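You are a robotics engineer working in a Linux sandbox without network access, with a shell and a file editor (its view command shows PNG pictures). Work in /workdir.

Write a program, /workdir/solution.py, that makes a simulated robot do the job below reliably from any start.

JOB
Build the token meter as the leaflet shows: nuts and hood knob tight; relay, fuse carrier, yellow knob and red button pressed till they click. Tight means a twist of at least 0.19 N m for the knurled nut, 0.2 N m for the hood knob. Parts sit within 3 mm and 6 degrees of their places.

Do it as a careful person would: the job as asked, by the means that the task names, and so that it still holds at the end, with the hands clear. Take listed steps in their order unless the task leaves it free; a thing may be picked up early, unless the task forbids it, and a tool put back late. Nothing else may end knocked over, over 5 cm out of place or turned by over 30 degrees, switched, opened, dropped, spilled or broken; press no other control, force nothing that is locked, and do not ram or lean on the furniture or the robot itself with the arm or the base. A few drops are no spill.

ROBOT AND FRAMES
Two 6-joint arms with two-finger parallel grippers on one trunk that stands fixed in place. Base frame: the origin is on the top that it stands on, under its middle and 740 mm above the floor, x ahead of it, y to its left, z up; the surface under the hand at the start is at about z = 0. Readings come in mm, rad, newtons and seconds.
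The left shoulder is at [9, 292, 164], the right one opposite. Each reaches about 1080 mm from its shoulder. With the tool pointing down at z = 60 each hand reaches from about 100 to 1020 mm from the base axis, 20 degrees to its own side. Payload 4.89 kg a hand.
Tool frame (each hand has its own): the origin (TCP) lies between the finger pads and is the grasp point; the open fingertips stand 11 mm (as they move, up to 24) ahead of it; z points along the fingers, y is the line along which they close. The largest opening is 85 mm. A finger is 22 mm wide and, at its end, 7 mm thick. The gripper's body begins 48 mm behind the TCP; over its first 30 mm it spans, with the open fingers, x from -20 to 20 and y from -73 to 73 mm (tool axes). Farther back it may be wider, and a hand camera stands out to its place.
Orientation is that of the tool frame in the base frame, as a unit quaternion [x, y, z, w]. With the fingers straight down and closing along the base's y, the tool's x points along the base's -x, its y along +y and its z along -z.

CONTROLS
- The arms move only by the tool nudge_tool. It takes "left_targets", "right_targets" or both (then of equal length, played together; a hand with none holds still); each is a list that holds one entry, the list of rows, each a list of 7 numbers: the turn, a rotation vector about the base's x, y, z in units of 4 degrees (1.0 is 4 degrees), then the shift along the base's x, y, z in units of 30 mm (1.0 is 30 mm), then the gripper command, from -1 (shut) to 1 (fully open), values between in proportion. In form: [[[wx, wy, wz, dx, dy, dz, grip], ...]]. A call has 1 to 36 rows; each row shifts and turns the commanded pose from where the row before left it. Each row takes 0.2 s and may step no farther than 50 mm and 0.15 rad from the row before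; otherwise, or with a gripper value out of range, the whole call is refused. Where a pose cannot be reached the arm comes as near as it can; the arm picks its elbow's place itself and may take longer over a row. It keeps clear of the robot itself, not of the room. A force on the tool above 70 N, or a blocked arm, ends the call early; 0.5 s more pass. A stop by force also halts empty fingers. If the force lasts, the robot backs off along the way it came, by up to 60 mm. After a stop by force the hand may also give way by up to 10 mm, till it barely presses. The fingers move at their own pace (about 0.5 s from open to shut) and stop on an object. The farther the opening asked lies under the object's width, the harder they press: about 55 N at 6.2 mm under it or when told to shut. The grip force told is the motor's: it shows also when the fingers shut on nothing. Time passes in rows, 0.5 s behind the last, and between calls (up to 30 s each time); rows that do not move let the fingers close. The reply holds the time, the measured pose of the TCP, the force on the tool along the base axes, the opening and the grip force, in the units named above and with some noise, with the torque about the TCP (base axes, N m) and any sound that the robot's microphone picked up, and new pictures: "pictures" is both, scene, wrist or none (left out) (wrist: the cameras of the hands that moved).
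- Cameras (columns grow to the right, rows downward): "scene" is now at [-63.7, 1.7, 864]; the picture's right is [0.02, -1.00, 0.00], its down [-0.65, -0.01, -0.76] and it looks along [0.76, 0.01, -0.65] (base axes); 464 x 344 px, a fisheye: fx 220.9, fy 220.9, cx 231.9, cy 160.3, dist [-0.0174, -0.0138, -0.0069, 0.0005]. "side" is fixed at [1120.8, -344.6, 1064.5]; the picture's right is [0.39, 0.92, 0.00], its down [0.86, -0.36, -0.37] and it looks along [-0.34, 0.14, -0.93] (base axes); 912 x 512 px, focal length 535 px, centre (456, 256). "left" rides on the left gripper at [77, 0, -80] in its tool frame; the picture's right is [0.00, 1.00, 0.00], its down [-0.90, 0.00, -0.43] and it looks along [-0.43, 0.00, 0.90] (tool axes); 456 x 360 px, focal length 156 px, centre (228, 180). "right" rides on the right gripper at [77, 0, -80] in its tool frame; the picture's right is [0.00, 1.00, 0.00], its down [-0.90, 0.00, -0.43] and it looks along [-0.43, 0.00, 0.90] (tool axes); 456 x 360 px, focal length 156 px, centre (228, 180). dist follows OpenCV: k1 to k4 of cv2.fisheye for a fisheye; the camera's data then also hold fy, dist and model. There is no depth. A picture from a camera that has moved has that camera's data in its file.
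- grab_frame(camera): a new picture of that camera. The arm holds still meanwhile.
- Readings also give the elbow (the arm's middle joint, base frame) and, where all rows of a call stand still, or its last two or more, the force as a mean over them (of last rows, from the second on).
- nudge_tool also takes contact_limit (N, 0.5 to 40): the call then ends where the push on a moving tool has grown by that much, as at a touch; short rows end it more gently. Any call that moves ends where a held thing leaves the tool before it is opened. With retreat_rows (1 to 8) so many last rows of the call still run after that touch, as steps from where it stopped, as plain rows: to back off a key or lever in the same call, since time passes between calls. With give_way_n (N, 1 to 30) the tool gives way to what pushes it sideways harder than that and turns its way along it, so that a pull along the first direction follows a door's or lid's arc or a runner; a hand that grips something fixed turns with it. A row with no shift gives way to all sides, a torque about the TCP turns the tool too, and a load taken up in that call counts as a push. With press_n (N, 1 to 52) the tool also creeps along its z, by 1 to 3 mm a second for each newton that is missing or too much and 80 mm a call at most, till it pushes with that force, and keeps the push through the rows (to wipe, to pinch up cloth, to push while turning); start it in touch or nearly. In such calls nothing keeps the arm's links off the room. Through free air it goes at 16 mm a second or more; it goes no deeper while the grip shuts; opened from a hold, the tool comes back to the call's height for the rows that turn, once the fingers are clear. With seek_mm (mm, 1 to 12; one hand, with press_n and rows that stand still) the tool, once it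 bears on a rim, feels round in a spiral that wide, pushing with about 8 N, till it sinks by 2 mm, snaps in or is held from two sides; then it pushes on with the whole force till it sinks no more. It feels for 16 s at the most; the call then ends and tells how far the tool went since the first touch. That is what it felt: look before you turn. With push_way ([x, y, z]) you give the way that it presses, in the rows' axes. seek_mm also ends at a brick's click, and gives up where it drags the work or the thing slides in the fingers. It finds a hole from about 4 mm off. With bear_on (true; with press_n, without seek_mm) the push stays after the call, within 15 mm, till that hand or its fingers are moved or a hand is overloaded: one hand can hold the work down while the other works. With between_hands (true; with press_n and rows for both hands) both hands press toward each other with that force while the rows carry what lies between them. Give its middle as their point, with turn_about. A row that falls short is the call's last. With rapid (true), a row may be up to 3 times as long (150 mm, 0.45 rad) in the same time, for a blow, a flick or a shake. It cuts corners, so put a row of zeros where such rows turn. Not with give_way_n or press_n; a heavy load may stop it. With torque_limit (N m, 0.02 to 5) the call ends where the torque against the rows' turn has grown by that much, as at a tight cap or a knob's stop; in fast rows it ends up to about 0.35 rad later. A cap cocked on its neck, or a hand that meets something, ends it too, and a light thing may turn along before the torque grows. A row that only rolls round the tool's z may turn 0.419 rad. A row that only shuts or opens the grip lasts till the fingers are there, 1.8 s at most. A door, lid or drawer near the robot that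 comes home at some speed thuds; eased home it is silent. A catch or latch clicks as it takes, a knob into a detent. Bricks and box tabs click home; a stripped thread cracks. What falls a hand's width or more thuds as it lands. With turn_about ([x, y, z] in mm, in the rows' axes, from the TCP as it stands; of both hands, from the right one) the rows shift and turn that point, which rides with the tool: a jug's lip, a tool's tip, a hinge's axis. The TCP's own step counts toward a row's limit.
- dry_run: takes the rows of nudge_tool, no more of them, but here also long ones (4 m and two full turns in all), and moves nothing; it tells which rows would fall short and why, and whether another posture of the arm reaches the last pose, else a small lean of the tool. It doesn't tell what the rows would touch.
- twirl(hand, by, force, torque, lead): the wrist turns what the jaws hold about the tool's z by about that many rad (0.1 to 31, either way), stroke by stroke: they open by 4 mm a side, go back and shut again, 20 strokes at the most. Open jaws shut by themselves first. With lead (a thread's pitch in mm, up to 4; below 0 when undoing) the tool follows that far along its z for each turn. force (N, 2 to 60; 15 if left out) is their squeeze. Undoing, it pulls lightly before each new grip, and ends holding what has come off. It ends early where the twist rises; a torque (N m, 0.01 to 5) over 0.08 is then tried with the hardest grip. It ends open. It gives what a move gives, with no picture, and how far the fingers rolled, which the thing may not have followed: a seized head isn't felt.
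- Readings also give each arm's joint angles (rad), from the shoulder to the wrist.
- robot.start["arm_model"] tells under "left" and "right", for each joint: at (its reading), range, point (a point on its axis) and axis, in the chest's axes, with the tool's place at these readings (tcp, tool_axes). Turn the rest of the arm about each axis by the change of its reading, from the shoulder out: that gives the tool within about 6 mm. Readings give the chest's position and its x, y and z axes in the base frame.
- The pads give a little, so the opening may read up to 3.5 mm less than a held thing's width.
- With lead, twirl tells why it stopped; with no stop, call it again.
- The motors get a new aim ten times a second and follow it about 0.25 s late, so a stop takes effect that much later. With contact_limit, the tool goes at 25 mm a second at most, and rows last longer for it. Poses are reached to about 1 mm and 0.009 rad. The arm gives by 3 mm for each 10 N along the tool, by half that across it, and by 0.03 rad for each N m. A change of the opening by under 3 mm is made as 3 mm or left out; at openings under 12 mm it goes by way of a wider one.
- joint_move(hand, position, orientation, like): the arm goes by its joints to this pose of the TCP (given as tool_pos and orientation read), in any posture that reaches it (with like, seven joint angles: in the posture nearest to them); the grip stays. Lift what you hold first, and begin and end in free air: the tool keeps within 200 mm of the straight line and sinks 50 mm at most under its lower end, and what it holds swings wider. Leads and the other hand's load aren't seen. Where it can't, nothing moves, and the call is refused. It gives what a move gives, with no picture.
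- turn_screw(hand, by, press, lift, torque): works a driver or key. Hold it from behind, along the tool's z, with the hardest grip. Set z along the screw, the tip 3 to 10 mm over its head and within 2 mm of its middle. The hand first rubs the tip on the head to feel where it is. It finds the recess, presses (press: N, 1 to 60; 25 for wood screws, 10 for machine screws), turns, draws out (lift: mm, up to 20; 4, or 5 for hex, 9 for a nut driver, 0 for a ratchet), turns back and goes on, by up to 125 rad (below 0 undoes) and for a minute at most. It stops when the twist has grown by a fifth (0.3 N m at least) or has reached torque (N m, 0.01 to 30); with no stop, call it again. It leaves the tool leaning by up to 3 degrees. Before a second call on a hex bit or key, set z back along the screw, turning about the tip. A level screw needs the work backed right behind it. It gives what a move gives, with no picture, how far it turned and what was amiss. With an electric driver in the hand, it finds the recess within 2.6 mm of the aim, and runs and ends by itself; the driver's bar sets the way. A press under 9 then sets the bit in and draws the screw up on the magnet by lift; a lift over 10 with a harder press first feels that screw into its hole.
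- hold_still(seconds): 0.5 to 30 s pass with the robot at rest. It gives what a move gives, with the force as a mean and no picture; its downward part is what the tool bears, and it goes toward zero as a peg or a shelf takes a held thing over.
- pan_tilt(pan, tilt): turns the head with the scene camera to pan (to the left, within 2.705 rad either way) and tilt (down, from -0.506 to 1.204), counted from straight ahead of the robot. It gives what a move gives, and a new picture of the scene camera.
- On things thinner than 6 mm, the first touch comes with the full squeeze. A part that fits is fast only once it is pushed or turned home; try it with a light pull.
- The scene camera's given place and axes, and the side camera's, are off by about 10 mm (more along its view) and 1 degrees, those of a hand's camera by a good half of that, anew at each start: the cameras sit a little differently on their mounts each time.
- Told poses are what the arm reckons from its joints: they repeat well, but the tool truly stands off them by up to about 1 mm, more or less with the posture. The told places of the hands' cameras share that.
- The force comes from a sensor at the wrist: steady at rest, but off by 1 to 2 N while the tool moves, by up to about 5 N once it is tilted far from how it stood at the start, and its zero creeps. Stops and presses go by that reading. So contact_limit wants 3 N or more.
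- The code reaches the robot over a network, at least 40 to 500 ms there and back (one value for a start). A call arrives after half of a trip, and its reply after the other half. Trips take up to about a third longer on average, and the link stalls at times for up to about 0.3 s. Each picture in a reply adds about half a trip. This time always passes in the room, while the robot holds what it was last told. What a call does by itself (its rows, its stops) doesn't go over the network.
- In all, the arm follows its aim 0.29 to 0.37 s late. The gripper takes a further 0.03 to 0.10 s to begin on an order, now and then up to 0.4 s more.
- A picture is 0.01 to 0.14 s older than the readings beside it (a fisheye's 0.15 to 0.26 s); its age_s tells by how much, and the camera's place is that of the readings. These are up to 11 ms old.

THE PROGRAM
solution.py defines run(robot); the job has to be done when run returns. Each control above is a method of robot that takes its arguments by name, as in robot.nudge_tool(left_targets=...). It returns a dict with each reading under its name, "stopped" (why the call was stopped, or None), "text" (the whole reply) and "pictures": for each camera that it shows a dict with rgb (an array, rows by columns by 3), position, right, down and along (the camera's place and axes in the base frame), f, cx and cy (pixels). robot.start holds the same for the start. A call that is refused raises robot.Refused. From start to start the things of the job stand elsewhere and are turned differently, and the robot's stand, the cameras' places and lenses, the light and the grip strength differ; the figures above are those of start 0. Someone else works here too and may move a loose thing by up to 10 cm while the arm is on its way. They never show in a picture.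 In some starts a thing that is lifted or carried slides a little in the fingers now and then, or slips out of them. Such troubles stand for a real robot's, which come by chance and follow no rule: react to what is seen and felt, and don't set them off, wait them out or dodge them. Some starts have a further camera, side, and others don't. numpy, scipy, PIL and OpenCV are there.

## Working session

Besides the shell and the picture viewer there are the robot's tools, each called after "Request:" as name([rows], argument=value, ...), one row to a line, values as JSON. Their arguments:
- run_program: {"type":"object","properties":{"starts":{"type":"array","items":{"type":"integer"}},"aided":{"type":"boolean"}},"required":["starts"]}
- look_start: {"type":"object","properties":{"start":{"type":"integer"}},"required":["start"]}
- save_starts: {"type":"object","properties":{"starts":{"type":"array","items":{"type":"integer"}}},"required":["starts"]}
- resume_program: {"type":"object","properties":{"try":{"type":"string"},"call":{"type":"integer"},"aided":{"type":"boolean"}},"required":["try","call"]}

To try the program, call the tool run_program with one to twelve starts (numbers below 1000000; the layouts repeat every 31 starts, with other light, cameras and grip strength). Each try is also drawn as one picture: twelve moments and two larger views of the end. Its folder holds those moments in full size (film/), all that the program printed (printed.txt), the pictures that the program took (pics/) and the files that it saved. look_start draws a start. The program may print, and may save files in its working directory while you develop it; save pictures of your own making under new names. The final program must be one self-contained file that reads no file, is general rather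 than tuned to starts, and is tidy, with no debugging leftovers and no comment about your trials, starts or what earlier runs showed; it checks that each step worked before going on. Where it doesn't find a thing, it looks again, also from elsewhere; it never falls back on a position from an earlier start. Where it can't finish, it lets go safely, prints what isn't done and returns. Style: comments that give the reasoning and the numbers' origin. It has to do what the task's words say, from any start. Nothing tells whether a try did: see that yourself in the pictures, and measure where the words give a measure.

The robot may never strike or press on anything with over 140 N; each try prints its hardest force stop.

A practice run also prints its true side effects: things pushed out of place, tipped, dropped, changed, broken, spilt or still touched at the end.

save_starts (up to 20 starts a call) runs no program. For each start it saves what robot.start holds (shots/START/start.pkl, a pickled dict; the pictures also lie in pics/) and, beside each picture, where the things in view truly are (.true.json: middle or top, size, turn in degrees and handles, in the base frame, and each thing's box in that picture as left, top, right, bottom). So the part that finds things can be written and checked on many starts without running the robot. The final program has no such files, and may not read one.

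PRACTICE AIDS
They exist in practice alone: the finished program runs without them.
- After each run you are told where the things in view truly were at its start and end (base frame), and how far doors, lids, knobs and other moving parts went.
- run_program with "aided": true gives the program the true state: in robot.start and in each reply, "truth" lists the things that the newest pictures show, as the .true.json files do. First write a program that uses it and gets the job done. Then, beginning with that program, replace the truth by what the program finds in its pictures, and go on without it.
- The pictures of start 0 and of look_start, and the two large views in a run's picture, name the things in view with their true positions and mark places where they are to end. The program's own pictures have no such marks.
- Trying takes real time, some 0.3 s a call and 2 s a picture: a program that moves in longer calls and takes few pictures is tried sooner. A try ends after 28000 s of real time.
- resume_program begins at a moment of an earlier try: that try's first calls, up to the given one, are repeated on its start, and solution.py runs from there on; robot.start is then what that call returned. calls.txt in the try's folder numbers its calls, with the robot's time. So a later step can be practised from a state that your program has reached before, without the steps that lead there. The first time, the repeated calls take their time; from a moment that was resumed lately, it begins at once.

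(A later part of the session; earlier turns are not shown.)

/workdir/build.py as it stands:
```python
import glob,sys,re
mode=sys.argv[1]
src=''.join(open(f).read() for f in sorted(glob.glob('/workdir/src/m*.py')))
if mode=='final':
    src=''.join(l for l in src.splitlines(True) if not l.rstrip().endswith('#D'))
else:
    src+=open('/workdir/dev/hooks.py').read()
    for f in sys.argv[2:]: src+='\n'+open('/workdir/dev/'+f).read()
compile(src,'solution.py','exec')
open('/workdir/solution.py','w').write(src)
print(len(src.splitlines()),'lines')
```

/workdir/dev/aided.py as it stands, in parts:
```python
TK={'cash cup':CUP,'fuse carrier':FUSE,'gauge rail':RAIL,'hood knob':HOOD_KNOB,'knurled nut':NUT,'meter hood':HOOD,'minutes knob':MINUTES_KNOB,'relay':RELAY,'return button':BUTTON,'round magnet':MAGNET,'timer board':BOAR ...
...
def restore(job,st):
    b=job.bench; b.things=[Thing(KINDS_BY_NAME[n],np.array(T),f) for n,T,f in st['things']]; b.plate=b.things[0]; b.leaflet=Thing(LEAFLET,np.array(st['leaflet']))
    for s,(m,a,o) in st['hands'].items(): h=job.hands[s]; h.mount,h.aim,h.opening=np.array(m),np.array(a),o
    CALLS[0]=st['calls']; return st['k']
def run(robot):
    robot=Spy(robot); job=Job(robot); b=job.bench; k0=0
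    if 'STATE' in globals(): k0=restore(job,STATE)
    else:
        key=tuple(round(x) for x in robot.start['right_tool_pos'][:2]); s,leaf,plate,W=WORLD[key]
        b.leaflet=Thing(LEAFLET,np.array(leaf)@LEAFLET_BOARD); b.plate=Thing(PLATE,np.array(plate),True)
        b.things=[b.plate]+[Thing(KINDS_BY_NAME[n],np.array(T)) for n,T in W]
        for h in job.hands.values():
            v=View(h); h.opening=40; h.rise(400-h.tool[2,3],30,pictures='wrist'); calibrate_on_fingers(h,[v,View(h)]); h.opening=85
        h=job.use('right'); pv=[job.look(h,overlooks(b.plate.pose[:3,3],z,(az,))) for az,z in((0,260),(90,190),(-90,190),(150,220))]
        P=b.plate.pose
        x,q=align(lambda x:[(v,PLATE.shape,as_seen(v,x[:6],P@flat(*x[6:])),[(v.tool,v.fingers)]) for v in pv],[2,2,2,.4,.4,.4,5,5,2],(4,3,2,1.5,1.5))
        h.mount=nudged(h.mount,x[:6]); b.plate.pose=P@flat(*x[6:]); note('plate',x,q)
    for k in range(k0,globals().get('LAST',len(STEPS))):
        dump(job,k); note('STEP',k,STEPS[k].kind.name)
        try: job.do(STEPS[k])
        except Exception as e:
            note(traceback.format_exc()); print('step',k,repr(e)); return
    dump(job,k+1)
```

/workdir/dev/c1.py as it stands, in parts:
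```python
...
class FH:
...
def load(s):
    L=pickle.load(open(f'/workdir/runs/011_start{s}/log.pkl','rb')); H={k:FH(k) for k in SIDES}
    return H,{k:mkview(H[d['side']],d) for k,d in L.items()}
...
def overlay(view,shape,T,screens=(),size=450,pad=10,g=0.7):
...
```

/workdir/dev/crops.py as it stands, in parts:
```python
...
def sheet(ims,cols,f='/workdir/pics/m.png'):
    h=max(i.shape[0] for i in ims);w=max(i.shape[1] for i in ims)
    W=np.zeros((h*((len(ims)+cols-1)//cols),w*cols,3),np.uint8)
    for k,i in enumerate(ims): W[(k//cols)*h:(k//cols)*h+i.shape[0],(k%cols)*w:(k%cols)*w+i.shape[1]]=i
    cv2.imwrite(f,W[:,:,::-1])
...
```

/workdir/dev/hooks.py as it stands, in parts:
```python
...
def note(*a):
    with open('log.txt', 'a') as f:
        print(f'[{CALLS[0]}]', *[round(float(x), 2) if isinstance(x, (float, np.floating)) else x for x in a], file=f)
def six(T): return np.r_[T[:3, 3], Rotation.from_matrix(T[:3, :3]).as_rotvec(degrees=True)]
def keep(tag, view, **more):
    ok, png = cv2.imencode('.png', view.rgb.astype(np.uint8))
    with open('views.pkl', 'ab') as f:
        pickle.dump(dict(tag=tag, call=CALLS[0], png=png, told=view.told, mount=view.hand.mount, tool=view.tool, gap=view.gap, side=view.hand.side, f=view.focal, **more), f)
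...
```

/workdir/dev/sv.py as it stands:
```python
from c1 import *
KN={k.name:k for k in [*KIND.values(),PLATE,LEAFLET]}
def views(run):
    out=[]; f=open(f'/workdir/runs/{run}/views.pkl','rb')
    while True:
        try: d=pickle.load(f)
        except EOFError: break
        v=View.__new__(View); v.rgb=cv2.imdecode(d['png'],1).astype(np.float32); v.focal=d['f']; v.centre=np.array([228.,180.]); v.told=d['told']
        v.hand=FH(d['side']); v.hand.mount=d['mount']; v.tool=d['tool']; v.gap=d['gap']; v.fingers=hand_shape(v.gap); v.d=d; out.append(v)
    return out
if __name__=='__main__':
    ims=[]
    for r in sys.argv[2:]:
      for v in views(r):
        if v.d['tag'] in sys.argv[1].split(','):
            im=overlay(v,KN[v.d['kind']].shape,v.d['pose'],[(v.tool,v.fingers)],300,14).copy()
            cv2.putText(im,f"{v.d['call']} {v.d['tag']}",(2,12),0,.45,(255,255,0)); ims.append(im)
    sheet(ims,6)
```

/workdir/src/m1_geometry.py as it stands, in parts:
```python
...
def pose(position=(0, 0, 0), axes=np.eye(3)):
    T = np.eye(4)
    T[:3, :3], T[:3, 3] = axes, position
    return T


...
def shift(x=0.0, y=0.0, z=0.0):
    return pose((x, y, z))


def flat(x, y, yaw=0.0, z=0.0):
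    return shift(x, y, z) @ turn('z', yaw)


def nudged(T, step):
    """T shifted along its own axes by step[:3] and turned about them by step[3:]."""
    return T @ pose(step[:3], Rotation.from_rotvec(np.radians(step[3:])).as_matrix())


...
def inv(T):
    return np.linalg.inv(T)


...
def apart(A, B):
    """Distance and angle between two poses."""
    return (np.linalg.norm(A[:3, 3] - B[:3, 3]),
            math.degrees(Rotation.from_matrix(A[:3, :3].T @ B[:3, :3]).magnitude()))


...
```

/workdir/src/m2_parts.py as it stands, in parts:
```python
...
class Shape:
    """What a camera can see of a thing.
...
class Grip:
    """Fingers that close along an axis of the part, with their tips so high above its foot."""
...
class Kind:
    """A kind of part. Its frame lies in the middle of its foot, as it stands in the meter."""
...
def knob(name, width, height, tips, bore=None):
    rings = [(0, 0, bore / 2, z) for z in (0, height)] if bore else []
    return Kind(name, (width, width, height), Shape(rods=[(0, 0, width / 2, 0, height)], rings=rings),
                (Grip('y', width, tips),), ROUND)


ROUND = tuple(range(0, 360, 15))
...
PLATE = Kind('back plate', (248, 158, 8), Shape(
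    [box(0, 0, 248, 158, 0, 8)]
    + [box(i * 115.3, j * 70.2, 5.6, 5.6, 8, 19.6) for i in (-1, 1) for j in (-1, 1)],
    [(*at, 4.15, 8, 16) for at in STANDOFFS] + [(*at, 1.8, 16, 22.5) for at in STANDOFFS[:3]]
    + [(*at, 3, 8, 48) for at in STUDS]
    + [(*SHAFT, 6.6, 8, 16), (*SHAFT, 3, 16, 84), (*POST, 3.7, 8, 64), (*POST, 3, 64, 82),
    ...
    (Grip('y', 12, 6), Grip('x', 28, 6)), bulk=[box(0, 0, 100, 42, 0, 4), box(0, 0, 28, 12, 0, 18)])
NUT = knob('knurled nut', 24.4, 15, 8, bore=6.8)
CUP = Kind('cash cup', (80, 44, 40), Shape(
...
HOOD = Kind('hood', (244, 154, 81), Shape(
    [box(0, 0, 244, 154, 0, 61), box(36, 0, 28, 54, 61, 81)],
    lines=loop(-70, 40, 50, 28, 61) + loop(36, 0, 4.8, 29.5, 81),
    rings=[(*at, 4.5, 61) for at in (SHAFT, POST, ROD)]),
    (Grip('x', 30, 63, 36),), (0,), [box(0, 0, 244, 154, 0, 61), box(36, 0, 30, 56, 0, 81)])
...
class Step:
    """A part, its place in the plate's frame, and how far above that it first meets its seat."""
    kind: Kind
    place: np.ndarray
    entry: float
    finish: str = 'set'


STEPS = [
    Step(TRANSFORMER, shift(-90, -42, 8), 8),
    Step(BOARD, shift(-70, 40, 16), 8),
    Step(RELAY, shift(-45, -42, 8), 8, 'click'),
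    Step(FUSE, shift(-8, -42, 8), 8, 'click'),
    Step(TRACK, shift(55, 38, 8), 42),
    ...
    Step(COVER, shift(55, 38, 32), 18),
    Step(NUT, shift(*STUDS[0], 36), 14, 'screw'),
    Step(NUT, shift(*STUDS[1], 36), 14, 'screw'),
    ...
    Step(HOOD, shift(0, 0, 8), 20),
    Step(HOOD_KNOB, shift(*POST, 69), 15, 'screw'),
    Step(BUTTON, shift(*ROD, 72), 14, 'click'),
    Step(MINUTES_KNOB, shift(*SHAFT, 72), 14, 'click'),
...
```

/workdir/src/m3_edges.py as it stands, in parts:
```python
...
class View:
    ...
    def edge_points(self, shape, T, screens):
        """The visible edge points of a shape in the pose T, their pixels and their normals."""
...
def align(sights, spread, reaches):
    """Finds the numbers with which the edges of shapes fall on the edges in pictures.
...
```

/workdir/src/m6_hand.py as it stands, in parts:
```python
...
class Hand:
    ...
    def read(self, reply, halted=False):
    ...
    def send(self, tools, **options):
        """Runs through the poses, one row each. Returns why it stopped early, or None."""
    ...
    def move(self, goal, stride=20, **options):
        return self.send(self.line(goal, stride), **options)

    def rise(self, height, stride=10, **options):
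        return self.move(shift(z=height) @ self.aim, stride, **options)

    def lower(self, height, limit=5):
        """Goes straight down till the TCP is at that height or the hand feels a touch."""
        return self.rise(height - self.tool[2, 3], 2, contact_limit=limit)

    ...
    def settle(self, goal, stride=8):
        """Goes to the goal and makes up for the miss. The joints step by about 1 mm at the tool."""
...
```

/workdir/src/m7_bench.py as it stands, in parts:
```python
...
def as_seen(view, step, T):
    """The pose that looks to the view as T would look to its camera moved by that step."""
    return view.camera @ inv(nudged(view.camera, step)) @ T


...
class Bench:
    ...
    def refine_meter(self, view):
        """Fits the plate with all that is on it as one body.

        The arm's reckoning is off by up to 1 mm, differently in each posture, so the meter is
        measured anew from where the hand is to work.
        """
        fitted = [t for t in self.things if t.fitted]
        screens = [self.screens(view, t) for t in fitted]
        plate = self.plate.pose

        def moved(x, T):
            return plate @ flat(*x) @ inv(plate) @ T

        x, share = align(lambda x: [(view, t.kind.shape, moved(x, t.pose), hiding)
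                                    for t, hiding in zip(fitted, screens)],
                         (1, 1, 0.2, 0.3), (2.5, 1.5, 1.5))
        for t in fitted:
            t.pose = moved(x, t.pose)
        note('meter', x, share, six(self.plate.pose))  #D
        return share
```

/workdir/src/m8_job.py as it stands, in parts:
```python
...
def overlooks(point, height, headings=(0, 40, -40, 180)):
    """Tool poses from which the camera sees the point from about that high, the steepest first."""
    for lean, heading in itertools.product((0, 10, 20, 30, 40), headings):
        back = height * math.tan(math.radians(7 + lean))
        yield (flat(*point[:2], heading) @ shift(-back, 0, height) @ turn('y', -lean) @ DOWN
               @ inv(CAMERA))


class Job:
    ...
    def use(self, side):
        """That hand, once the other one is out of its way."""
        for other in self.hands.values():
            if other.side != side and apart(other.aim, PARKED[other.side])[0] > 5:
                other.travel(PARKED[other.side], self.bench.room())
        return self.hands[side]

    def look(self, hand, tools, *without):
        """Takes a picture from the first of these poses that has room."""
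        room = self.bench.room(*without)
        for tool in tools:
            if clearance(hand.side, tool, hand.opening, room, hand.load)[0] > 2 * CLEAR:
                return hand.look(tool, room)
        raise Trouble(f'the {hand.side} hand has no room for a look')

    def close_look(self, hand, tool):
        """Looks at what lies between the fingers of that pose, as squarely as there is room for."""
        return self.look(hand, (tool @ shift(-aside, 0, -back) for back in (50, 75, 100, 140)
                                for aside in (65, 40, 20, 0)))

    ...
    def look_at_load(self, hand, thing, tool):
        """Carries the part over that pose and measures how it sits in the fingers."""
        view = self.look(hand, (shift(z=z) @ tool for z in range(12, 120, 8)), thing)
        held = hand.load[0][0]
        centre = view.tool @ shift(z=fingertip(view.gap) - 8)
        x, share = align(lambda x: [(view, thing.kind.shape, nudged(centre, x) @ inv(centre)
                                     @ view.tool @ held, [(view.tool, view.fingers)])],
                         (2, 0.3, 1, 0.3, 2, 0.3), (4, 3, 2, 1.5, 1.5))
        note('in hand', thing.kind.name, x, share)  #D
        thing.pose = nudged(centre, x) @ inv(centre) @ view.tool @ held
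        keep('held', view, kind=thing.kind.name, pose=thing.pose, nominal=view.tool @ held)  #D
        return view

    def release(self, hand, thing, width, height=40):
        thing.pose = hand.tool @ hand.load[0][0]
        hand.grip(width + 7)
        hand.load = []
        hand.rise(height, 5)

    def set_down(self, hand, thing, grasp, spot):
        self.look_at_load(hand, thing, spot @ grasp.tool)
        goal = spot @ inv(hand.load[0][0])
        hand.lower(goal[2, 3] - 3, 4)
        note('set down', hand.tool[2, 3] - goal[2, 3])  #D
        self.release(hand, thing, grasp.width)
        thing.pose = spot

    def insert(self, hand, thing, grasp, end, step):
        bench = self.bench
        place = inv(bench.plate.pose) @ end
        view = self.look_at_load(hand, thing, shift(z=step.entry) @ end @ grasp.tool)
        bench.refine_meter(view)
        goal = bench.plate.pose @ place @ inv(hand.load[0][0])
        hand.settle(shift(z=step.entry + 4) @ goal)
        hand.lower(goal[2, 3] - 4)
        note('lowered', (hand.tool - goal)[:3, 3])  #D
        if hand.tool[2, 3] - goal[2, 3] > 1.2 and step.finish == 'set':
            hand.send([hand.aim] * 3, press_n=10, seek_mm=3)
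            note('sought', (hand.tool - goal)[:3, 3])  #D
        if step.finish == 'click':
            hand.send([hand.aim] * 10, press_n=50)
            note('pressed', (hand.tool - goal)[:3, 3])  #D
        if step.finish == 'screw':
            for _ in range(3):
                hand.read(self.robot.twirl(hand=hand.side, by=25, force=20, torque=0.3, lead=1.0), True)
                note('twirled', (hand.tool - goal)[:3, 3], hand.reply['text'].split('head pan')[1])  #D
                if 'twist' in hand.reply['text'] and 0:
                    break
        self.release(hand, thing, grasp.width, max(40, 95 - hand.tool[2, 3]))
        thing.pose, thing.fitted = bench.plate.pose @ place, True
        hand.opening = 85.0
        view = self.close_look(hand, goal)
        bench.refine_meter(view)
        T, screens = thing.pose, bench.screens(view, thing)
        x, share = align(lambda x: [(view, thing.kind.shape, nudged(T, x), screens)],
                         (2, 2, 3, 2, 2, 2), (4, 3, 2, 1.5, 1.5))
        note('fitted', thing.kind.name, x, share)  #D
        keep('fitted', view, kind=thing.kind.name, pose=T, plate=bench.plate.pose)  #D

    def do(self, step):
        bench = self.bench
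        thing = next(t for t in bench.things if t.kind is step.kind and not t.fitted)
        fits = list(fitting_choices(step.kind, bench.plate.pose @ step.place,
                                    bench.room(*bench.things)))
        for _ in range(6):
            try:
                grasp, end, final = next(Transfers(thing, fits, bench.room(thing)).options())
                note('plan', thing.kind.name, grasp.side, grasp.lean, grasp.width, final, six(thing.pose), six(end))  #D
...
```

View /workdir/runs/015_start3/film.png

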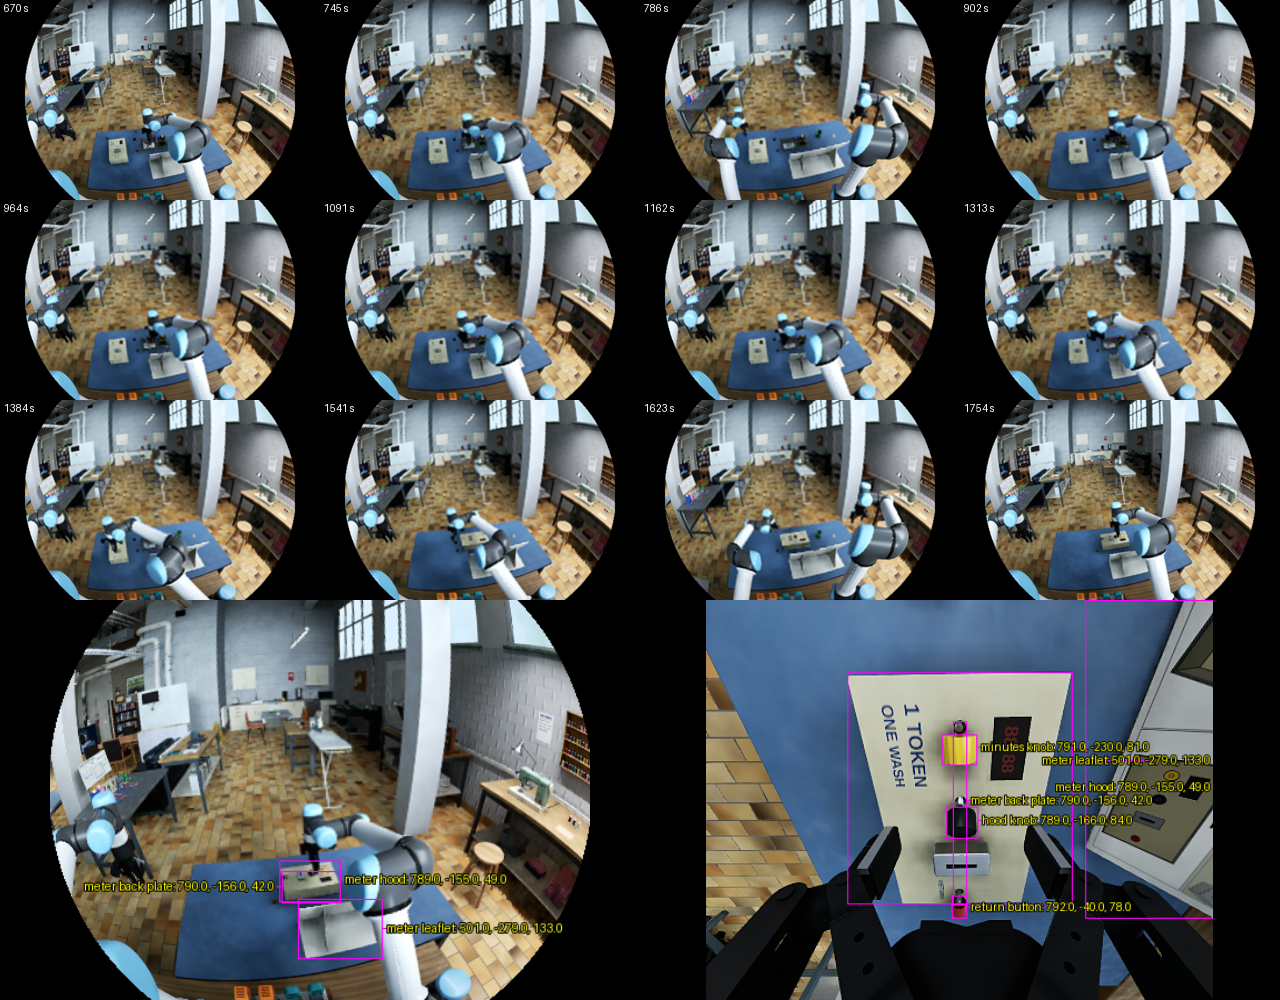

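```bash
cd /workdir
cd dev && export OMP_NUM_THREADS=1 OPENBLAS_NUM_THREADS=1 && cat > c2.py <<'E'
from sv import *
def states(run):
    f=open(f'/workdir/runs/{run}/state.pkl','rb'); out=[]
    while True:
        try: out.append(pickle.load(f))
        except EOFError: return out
if __name__=='__main__':
    V=[v for r in('012_start3','014_start3') for v in views(r)]
    S=states('012_start3')+states('014_start3')
    h=FH('right'); h.mount=V[0].hand.mount; P=flat(785.37,-149.8,89.97); use=[]
    for v in V:
        if v.d['side']=='right' and (v.d['tag']=='fitted' or v.d['tag']=='held' and v.d['pose'][2,3]>25 and abs(v.tool[0,3]-785)<60 and abs(v.tool[1,3]+150)<110):
            v.hand=h; st=[s for s in S if s['calls']<v.d['call']][-1]
            v.scr=[(v.tool,v.fingers),(v.d['pose'],KN[v.d['kind']].shape)]+[(T,KN[n].shape) for n,T,f in st['things'][1:] if f]; use.append(v)
    def per():
        R=[]
        for v in use:
            x,q=align(lambda x:[(v,PLATE.shape,P@flat(*x),v.scr)],[2,2,.3,.5],(2.5,1.5,1.5)); R.append(x); print(v.d['call'],v.d['tag'],x,round(q,2),len(v.edge_points(PLATE.shape,P,v.scr)[0]))
        print(np.mean(R,0),np.std(R,0))
    per()
    x,q=align(lambda x:[(v,PLATE.shape,as_seen(v,x[:6],P@flat(*x[6:])),v.scr) for v in use],[2,2,2,.4,.4,.4,5,5,2],(2,1.5,1.5)); print(six(h.mount),x,q)
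    h.mount=nudged(h.mount,x[:6]); P=P@flat(*x[6:]); per()
    sheet([overlay(v,PLATE.shape,P,v.scr,640,4) for v in use[1::4]+use[2:7:4]],3)
E
python3 c2.py
```

```text
19 held [-0.5   0.27  0.03  0.31] 0.63 970
30 fitted [-0.24  0.12 -0.12  0.39] 0.73 678
44 held [-0.2  -0.37  0.17  0.44] 0.6 748
50 fitted [-0.31  0.12  0.02  0.57] 0.62 992
97 held [-0.19 -0.05  0.06  0.13] 0.64 1055
104 fitted [-0.14  0.18 -0.07 -0.26] 0.78 693
153 held [-0.32  0.09  0.08 -0.14] 0.67 1066
165 fitted [-0.04  0.07  0.01 -0.27] 0.72 689
192 held [-0.33 -0.01  0.06  0.52] 0.63 437
203 fitted [-0.12 -0.06  0.03  0.38] 0.64 624
232 held [ 0.07 -0.18  0.04  0.38] 0.67 516
238 fitted [ 0.25 -0.23 -0.17  0.06] 0.65 402
253 held [-0.01 -0.21  0.08  0.14] 0.53 562
264 fitted [ 0.2   0.08 -0.01 -0.33] 0.65 461
284 held [-0.24  0.02  0.06  0.32] 0.63 536
293 fitted [-0.18  0.35  0.07 -0.18] 0.66 416
318 held [ 0.14 -0.35 -0.03  0.33] 0.71 697
328 fitted [ 0.06  0.3   0.09 -0.23] 0.64 596
338 held [-0.01  0.51  0.09  0.17] 0.68 489
348 fitted [ 0.    0.83  0.09 -0.14] 0.68 265
357 held [-0.31  0.6   0.16 -0.63] 0.66 311
365 fitted [-0.04  0.63  0.13 -0.05] 0.71 313
[-0.11  0.12  0.04  0.09] [0.19 0.31 0.08 0.32]
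[-2.19  4.64 -2.12 -0.14  0.01  0.41] [ 0.4   0.18  0.09  0.1  -0.06 -0.06 -0.11  0.2   0.07] 0.6324105535509089
19 held [-0.18  0.19 -0.02  0.12] 0.63 972
30 fitted [ 0.06  0.02 -0.16  0.13] 0.74 687
44 held [ 0.13 -0.53  0.16  0.08] 0.6 747
50 fitted [-0.04  0.07 -0.02  0.39] 0.6 992
97 held [ 0.04 -0.12  0.01 -0.02] 0.64 1059
104 fitted [ 0.07  0.07 -0.11 -0.36] 0.77 692
153 held [-0.09 -0.03  0.03 -0.18] 0.7 1061
165 fitted [ 0.13 -0.07 -0.05 -0.29] 0.71 688
192 held [-0.24 -0.03  0.    0.5 ] 0.64 430
203 fitted [-0.05 -0.08  0.01  0.36] 0.64 623
232 held [ 0.22 -0.17 -0.01  0.37] 0.67 516
238 fitted [ 0.23 -0.34 -0.15  0.22] 0.66 401
253 held [ 0.12 -0.21  0.02  0.09] 0.55 549
264 fitted [ 0.21  0.   -0.01 -0.26] 0.66 461
284 held [-0.17 -0.05  0.01  0.46] 0.63 534
293 fitted [-0.22  0.21  0.07 -0.08] 0.66 417
318 held [ 0.16 -0.36 -0.07  0.41] 0.71 698
328 fitted [ 0.05  0.22  0.07 -0.13] 0.64 582
338 held [0.01 0.42 0.07 0.3 ] 0.68 492
348 fitted [ 0.07  0.62  0.11 -0.  ] 0.72 265
357 held [-0.25  0.56  0.1  -0.68] 0.67 300
365 fitted [-0.08  0.52  0.09 -0.13] 0.72 311
[0.01 0.04 0.01 0.06] [0.15 0.29 0.08 0.3 ]
```

View /workdir/pics/m.png

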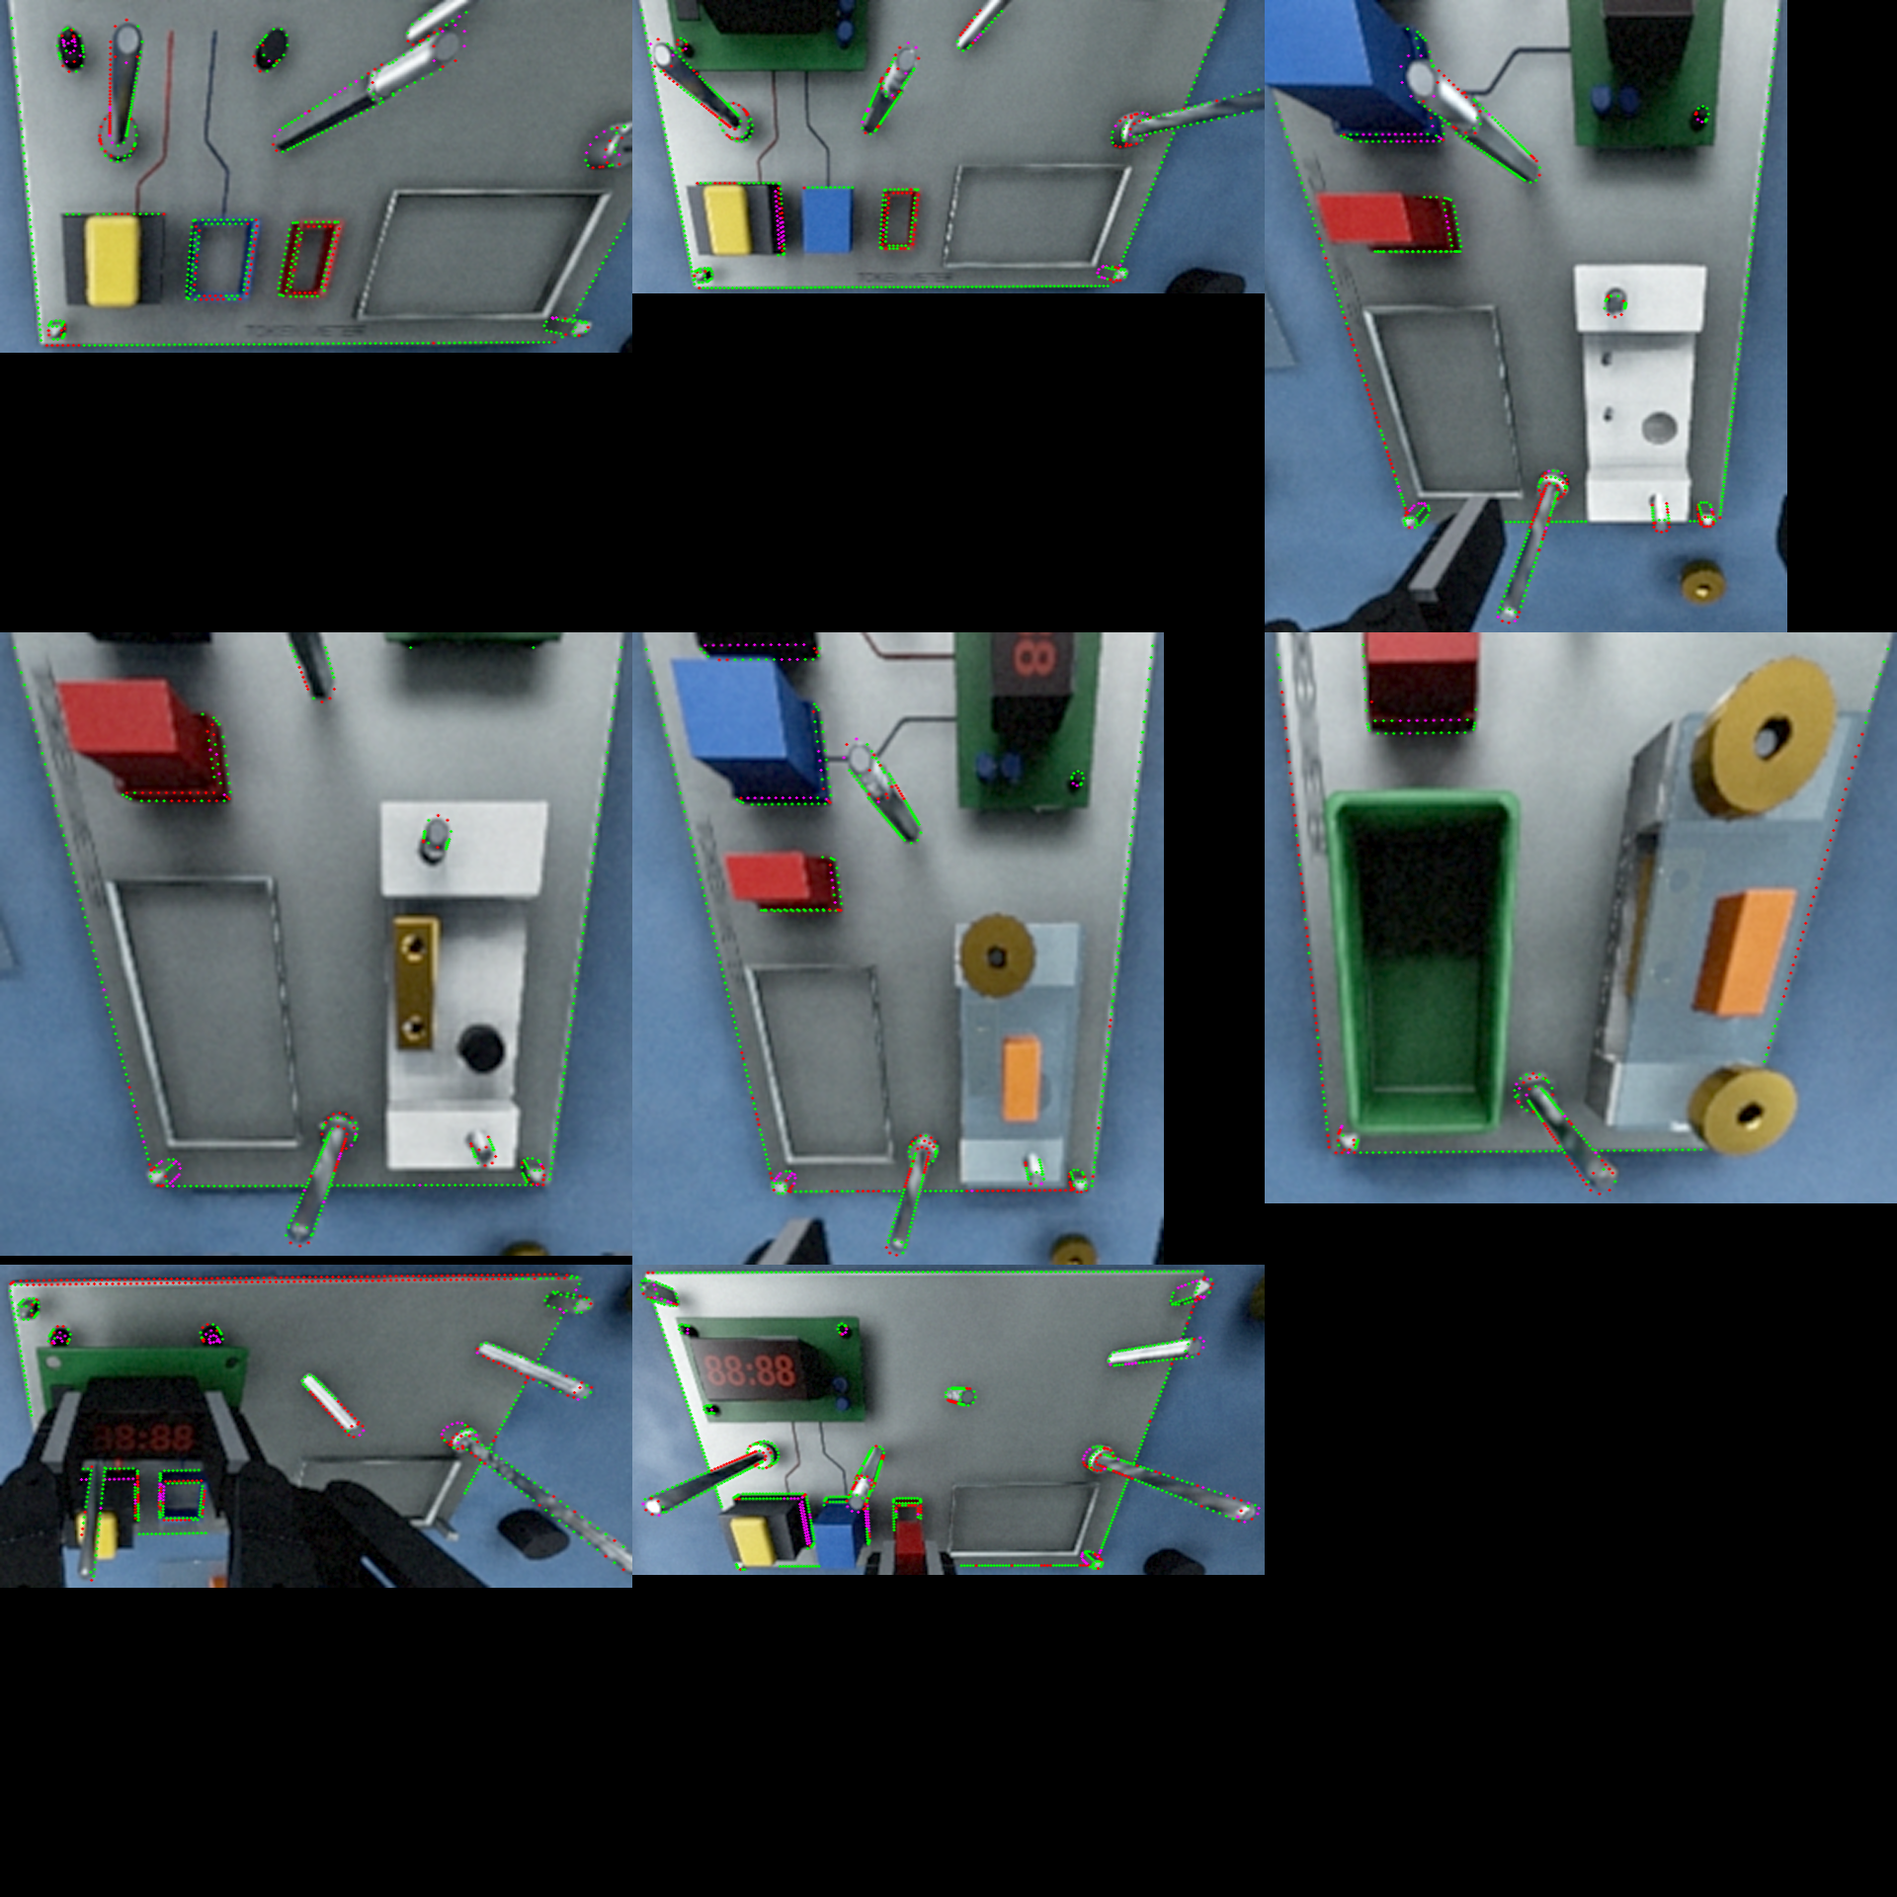

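```bash
cd /workdir && python3 - <<'E'
p='/workdir/src/m7_bench.py'; s=open(p).read()
s=s.replace('''        screens = [self.screens(view, t) for t in fitted]
''','''        guides = [t for t in fitted if t.kind in (PLATE, HOOD)]
        screens = [self.screens(view, t) for t in guides]
''').replace("for t, hiding in zip(fitted, screens)],\n                         (1, 1, 0.2, 0.3), (2.5, 1.5, 1.5))","for t, hiding in zip(guides, screens)],\n                         (1, 1, 0.3, 0.1), (4, 2.5, 1.5, 1.5))")
open(p,'w').write(s)
p='/workdir/src/m2_parts.py'; s=open(p).read()
s=s.replace("NUT = knob('knurled nut', 24.4, 15, 8, bore=6.8)","""NUT = Kind('knurled nut', (24.8, 24.8, 15), Shape(
    rods=[(0, 0, 7, 0, 6), (0, 0, 12.2, 6, 15)], rings=[(0, 0, 3.4, 15)]),
    (Grip('y', 24.8, 7),), ROUND)""")
s=s.replace("    finish: str = 'set'\n","    finish: str = 'set'\n    engaged: float = 0.0\n")
s=s.replace("8), 8, 'click')","8), 9, 'click', 8)").replace("36), 14, 'screw')","36), 12, 'screw', 6.5)").replace("69), 15, 'screw')","69), 14, 'screw', 7)").replace("72), 14, 'click')","72), 13, 'click', 7)")
open(p,'w').write(s)
p='/workdir/src/m8_job.py'; s=open(p).read()
a=s.index("    def insert("); b=s.index("    def do(")
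s=s[:a]+'''    def insert(self, hand, thing, grasp, end, step):
        bench = self.bench
        place = inv(bench.plate.pose) @ end
        view = self.look_at_load(hand, thing, shift(z=step.entry) @ end @ grasp.tool)
        if thing.kind is not HOOD:
            bench.refine_meter(view)
        goal = bench.plate.pose @ place @ inv(hand.load[0][0])
        hand.settle(shift(z=step.entry + 4) @ goal, 5)
        hand.lower(goal[2, 3] - 4)
        note('lowered', (hand.tool - goal)[:3, 3])  #D
        if hand.tool[2, 3] - goal[2, 3] > step.engaged + 1.5:
            hand.send([hand.aim] * 3, press_n=8, seek_mm=3)
            note('sought', (hand.tool - goal)[:3, 3], apart(hand.tool, goal)[1])  #D
            hand.move(pose(hand.tool[:3, 3] + (0, 0, 1), goal[:3, :3]))
            hand.lower(goal[2, 3] - 4)
            note('lowered again', (hand.tool - goal)[:3, 3])  #D
        if step.finish == 'click':
            hand.send([hand.aim] * 10, press_n=50)
            note('pressed', (hand.tool - goal)[:3, 3])  #D
            hand.rise(hand.force[2] / 3, 3)
            note('eased', (hand.tool - goal)[:3, 3])  #D
        if step.finish == 'screw':
            for _ in range(4):
                hand.read(self.robot.twirl(hand=hand.side, by=25, force=20, torque=0.3, lead=1.0), True)
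                note('twirled', (hand.tool - goal)[:3, 3])  #D
                if hand.reply['stopped']:
                    break
        self.release(hand, thing, grasp.width, max(40, 95 - hand.tool[2, 3]))
        thing.pose, thing.fitted = bench.plate.pose @ place, True
        hand.opening = 85.0
        view = self.close_look(hand, goal)
        if thing.kind is not HOOD:
            bench.refine_meter(view)
        T, screens = thing.pose, bench.screens(view, thing)
        x, share = align(lambda x: [(view, thing.kind.shape, nudged(T, x), screens)],
                         (2, 2, 0.1, 0.1, 0.1, 2), (4, 3, 2, 1.5, 1.5))
        thing.pose = nudged(T, x)
        note('fitted', thing.kind.name, x, share, [(t['centre'], t['yaw'], t['tilt']) for t in self.robot.truth if TK.get(t['name']) is thing.kind])  #D
        keep('fitted', view, kind=thing.kind.name, pose=thing.pose, plate=bench.plate.pose)  #D

'''+s[b:]
s=s.replace('''                         (2, 0.3, 1, 0.3, 2, 0.3), (4, 3, 2, 1.5, 1.5))
        note('in hand', thing.kind.name, x, share)  #D
''','''                         (2, 0.3, 2, 0.3, 2, 0.3), (6, 4, 3, 2, 1.5, 1.5))
        note('in hand', thing.kind.name, x, share)  #D
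        down = view.tool[2, :3] * -1
        y, share2 = align(lambda x: [(view, thing.kind.shape, shift(z=-x[0]) @ view.tool @ held, [(view.tool, view.fingers)])], (3,), (8, 6, 4, 3, 2, 1.5, 1.5))
        note('   sunk', y, share2)  #D
        if y[0] > 1.5:
            hand.load = [(inv(view.tool) @ shift(z=-y[0]) @ view.tool @ held, thing.kind.bulk)]
''')
s=s.replace("        thing.pose = nudged(centre, x) @ inv(centre) @ view.tool @ held\n","        thing.pose = view.tool @ hand.load[0][0]\n")
s=s.replace("        self.release(hand, thing, grasp.width)\n        thing.pose = spot\n","        self.release(hand, thing, grasp.width)\n        thing.pose = shift(*(thing.pose - spot)[:2, 3]) @ spot\n")
open(p,'w').write(s)
p='/workdir/dev/aided.py'; s=open(p).read()
s=s.replace("h.mount,h.aim,h.opening=np.array(m),np.array(a),o","h.mount,h.opening=np.array(m),o")
s=s.replace("            note(traceback.format_exc()); print('step',k,repr(e)); return\n","""            note(traceback.format_exc()); print('step',k,repr(e)[:70])
            if 'left the tool' not in str(e): return
            h=[h for h in job.hands.values() if h.load][0]; h.load=[]; h.opening=85; at=h.tool[:3,3].copy(); h.rise(60)
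            for z,az in ((260,(0,)),(190,(90,40,0)),(190,(-90,-40,0))):
                try:
                    v=job.look(h,overlooks(at,z,az)); keep('dropped',v,kind=STEPS[k].kind.name,pose=np.eye(4),truth=robot.truth)
                    note('DROPPED',at,[t for t in robot.truth if TK.get(t['name']) is STEPS[k].kind])
                except Trouble as e: note(e)
            th=next(t for t in b.things if t.kind is STEPS[k].kind and not t.fitted); th.fitted=True
            for t in robot.truth:
                if TK.get(t['name']) is th.kind: th.pose=flat(*t['centre'][:2],t['yaw'],t['foot_top_z'][0])
""")
open(p,'w').write(s)
E
python3 build.py dev world.txt aided.py
```

```text
1187 lines
```

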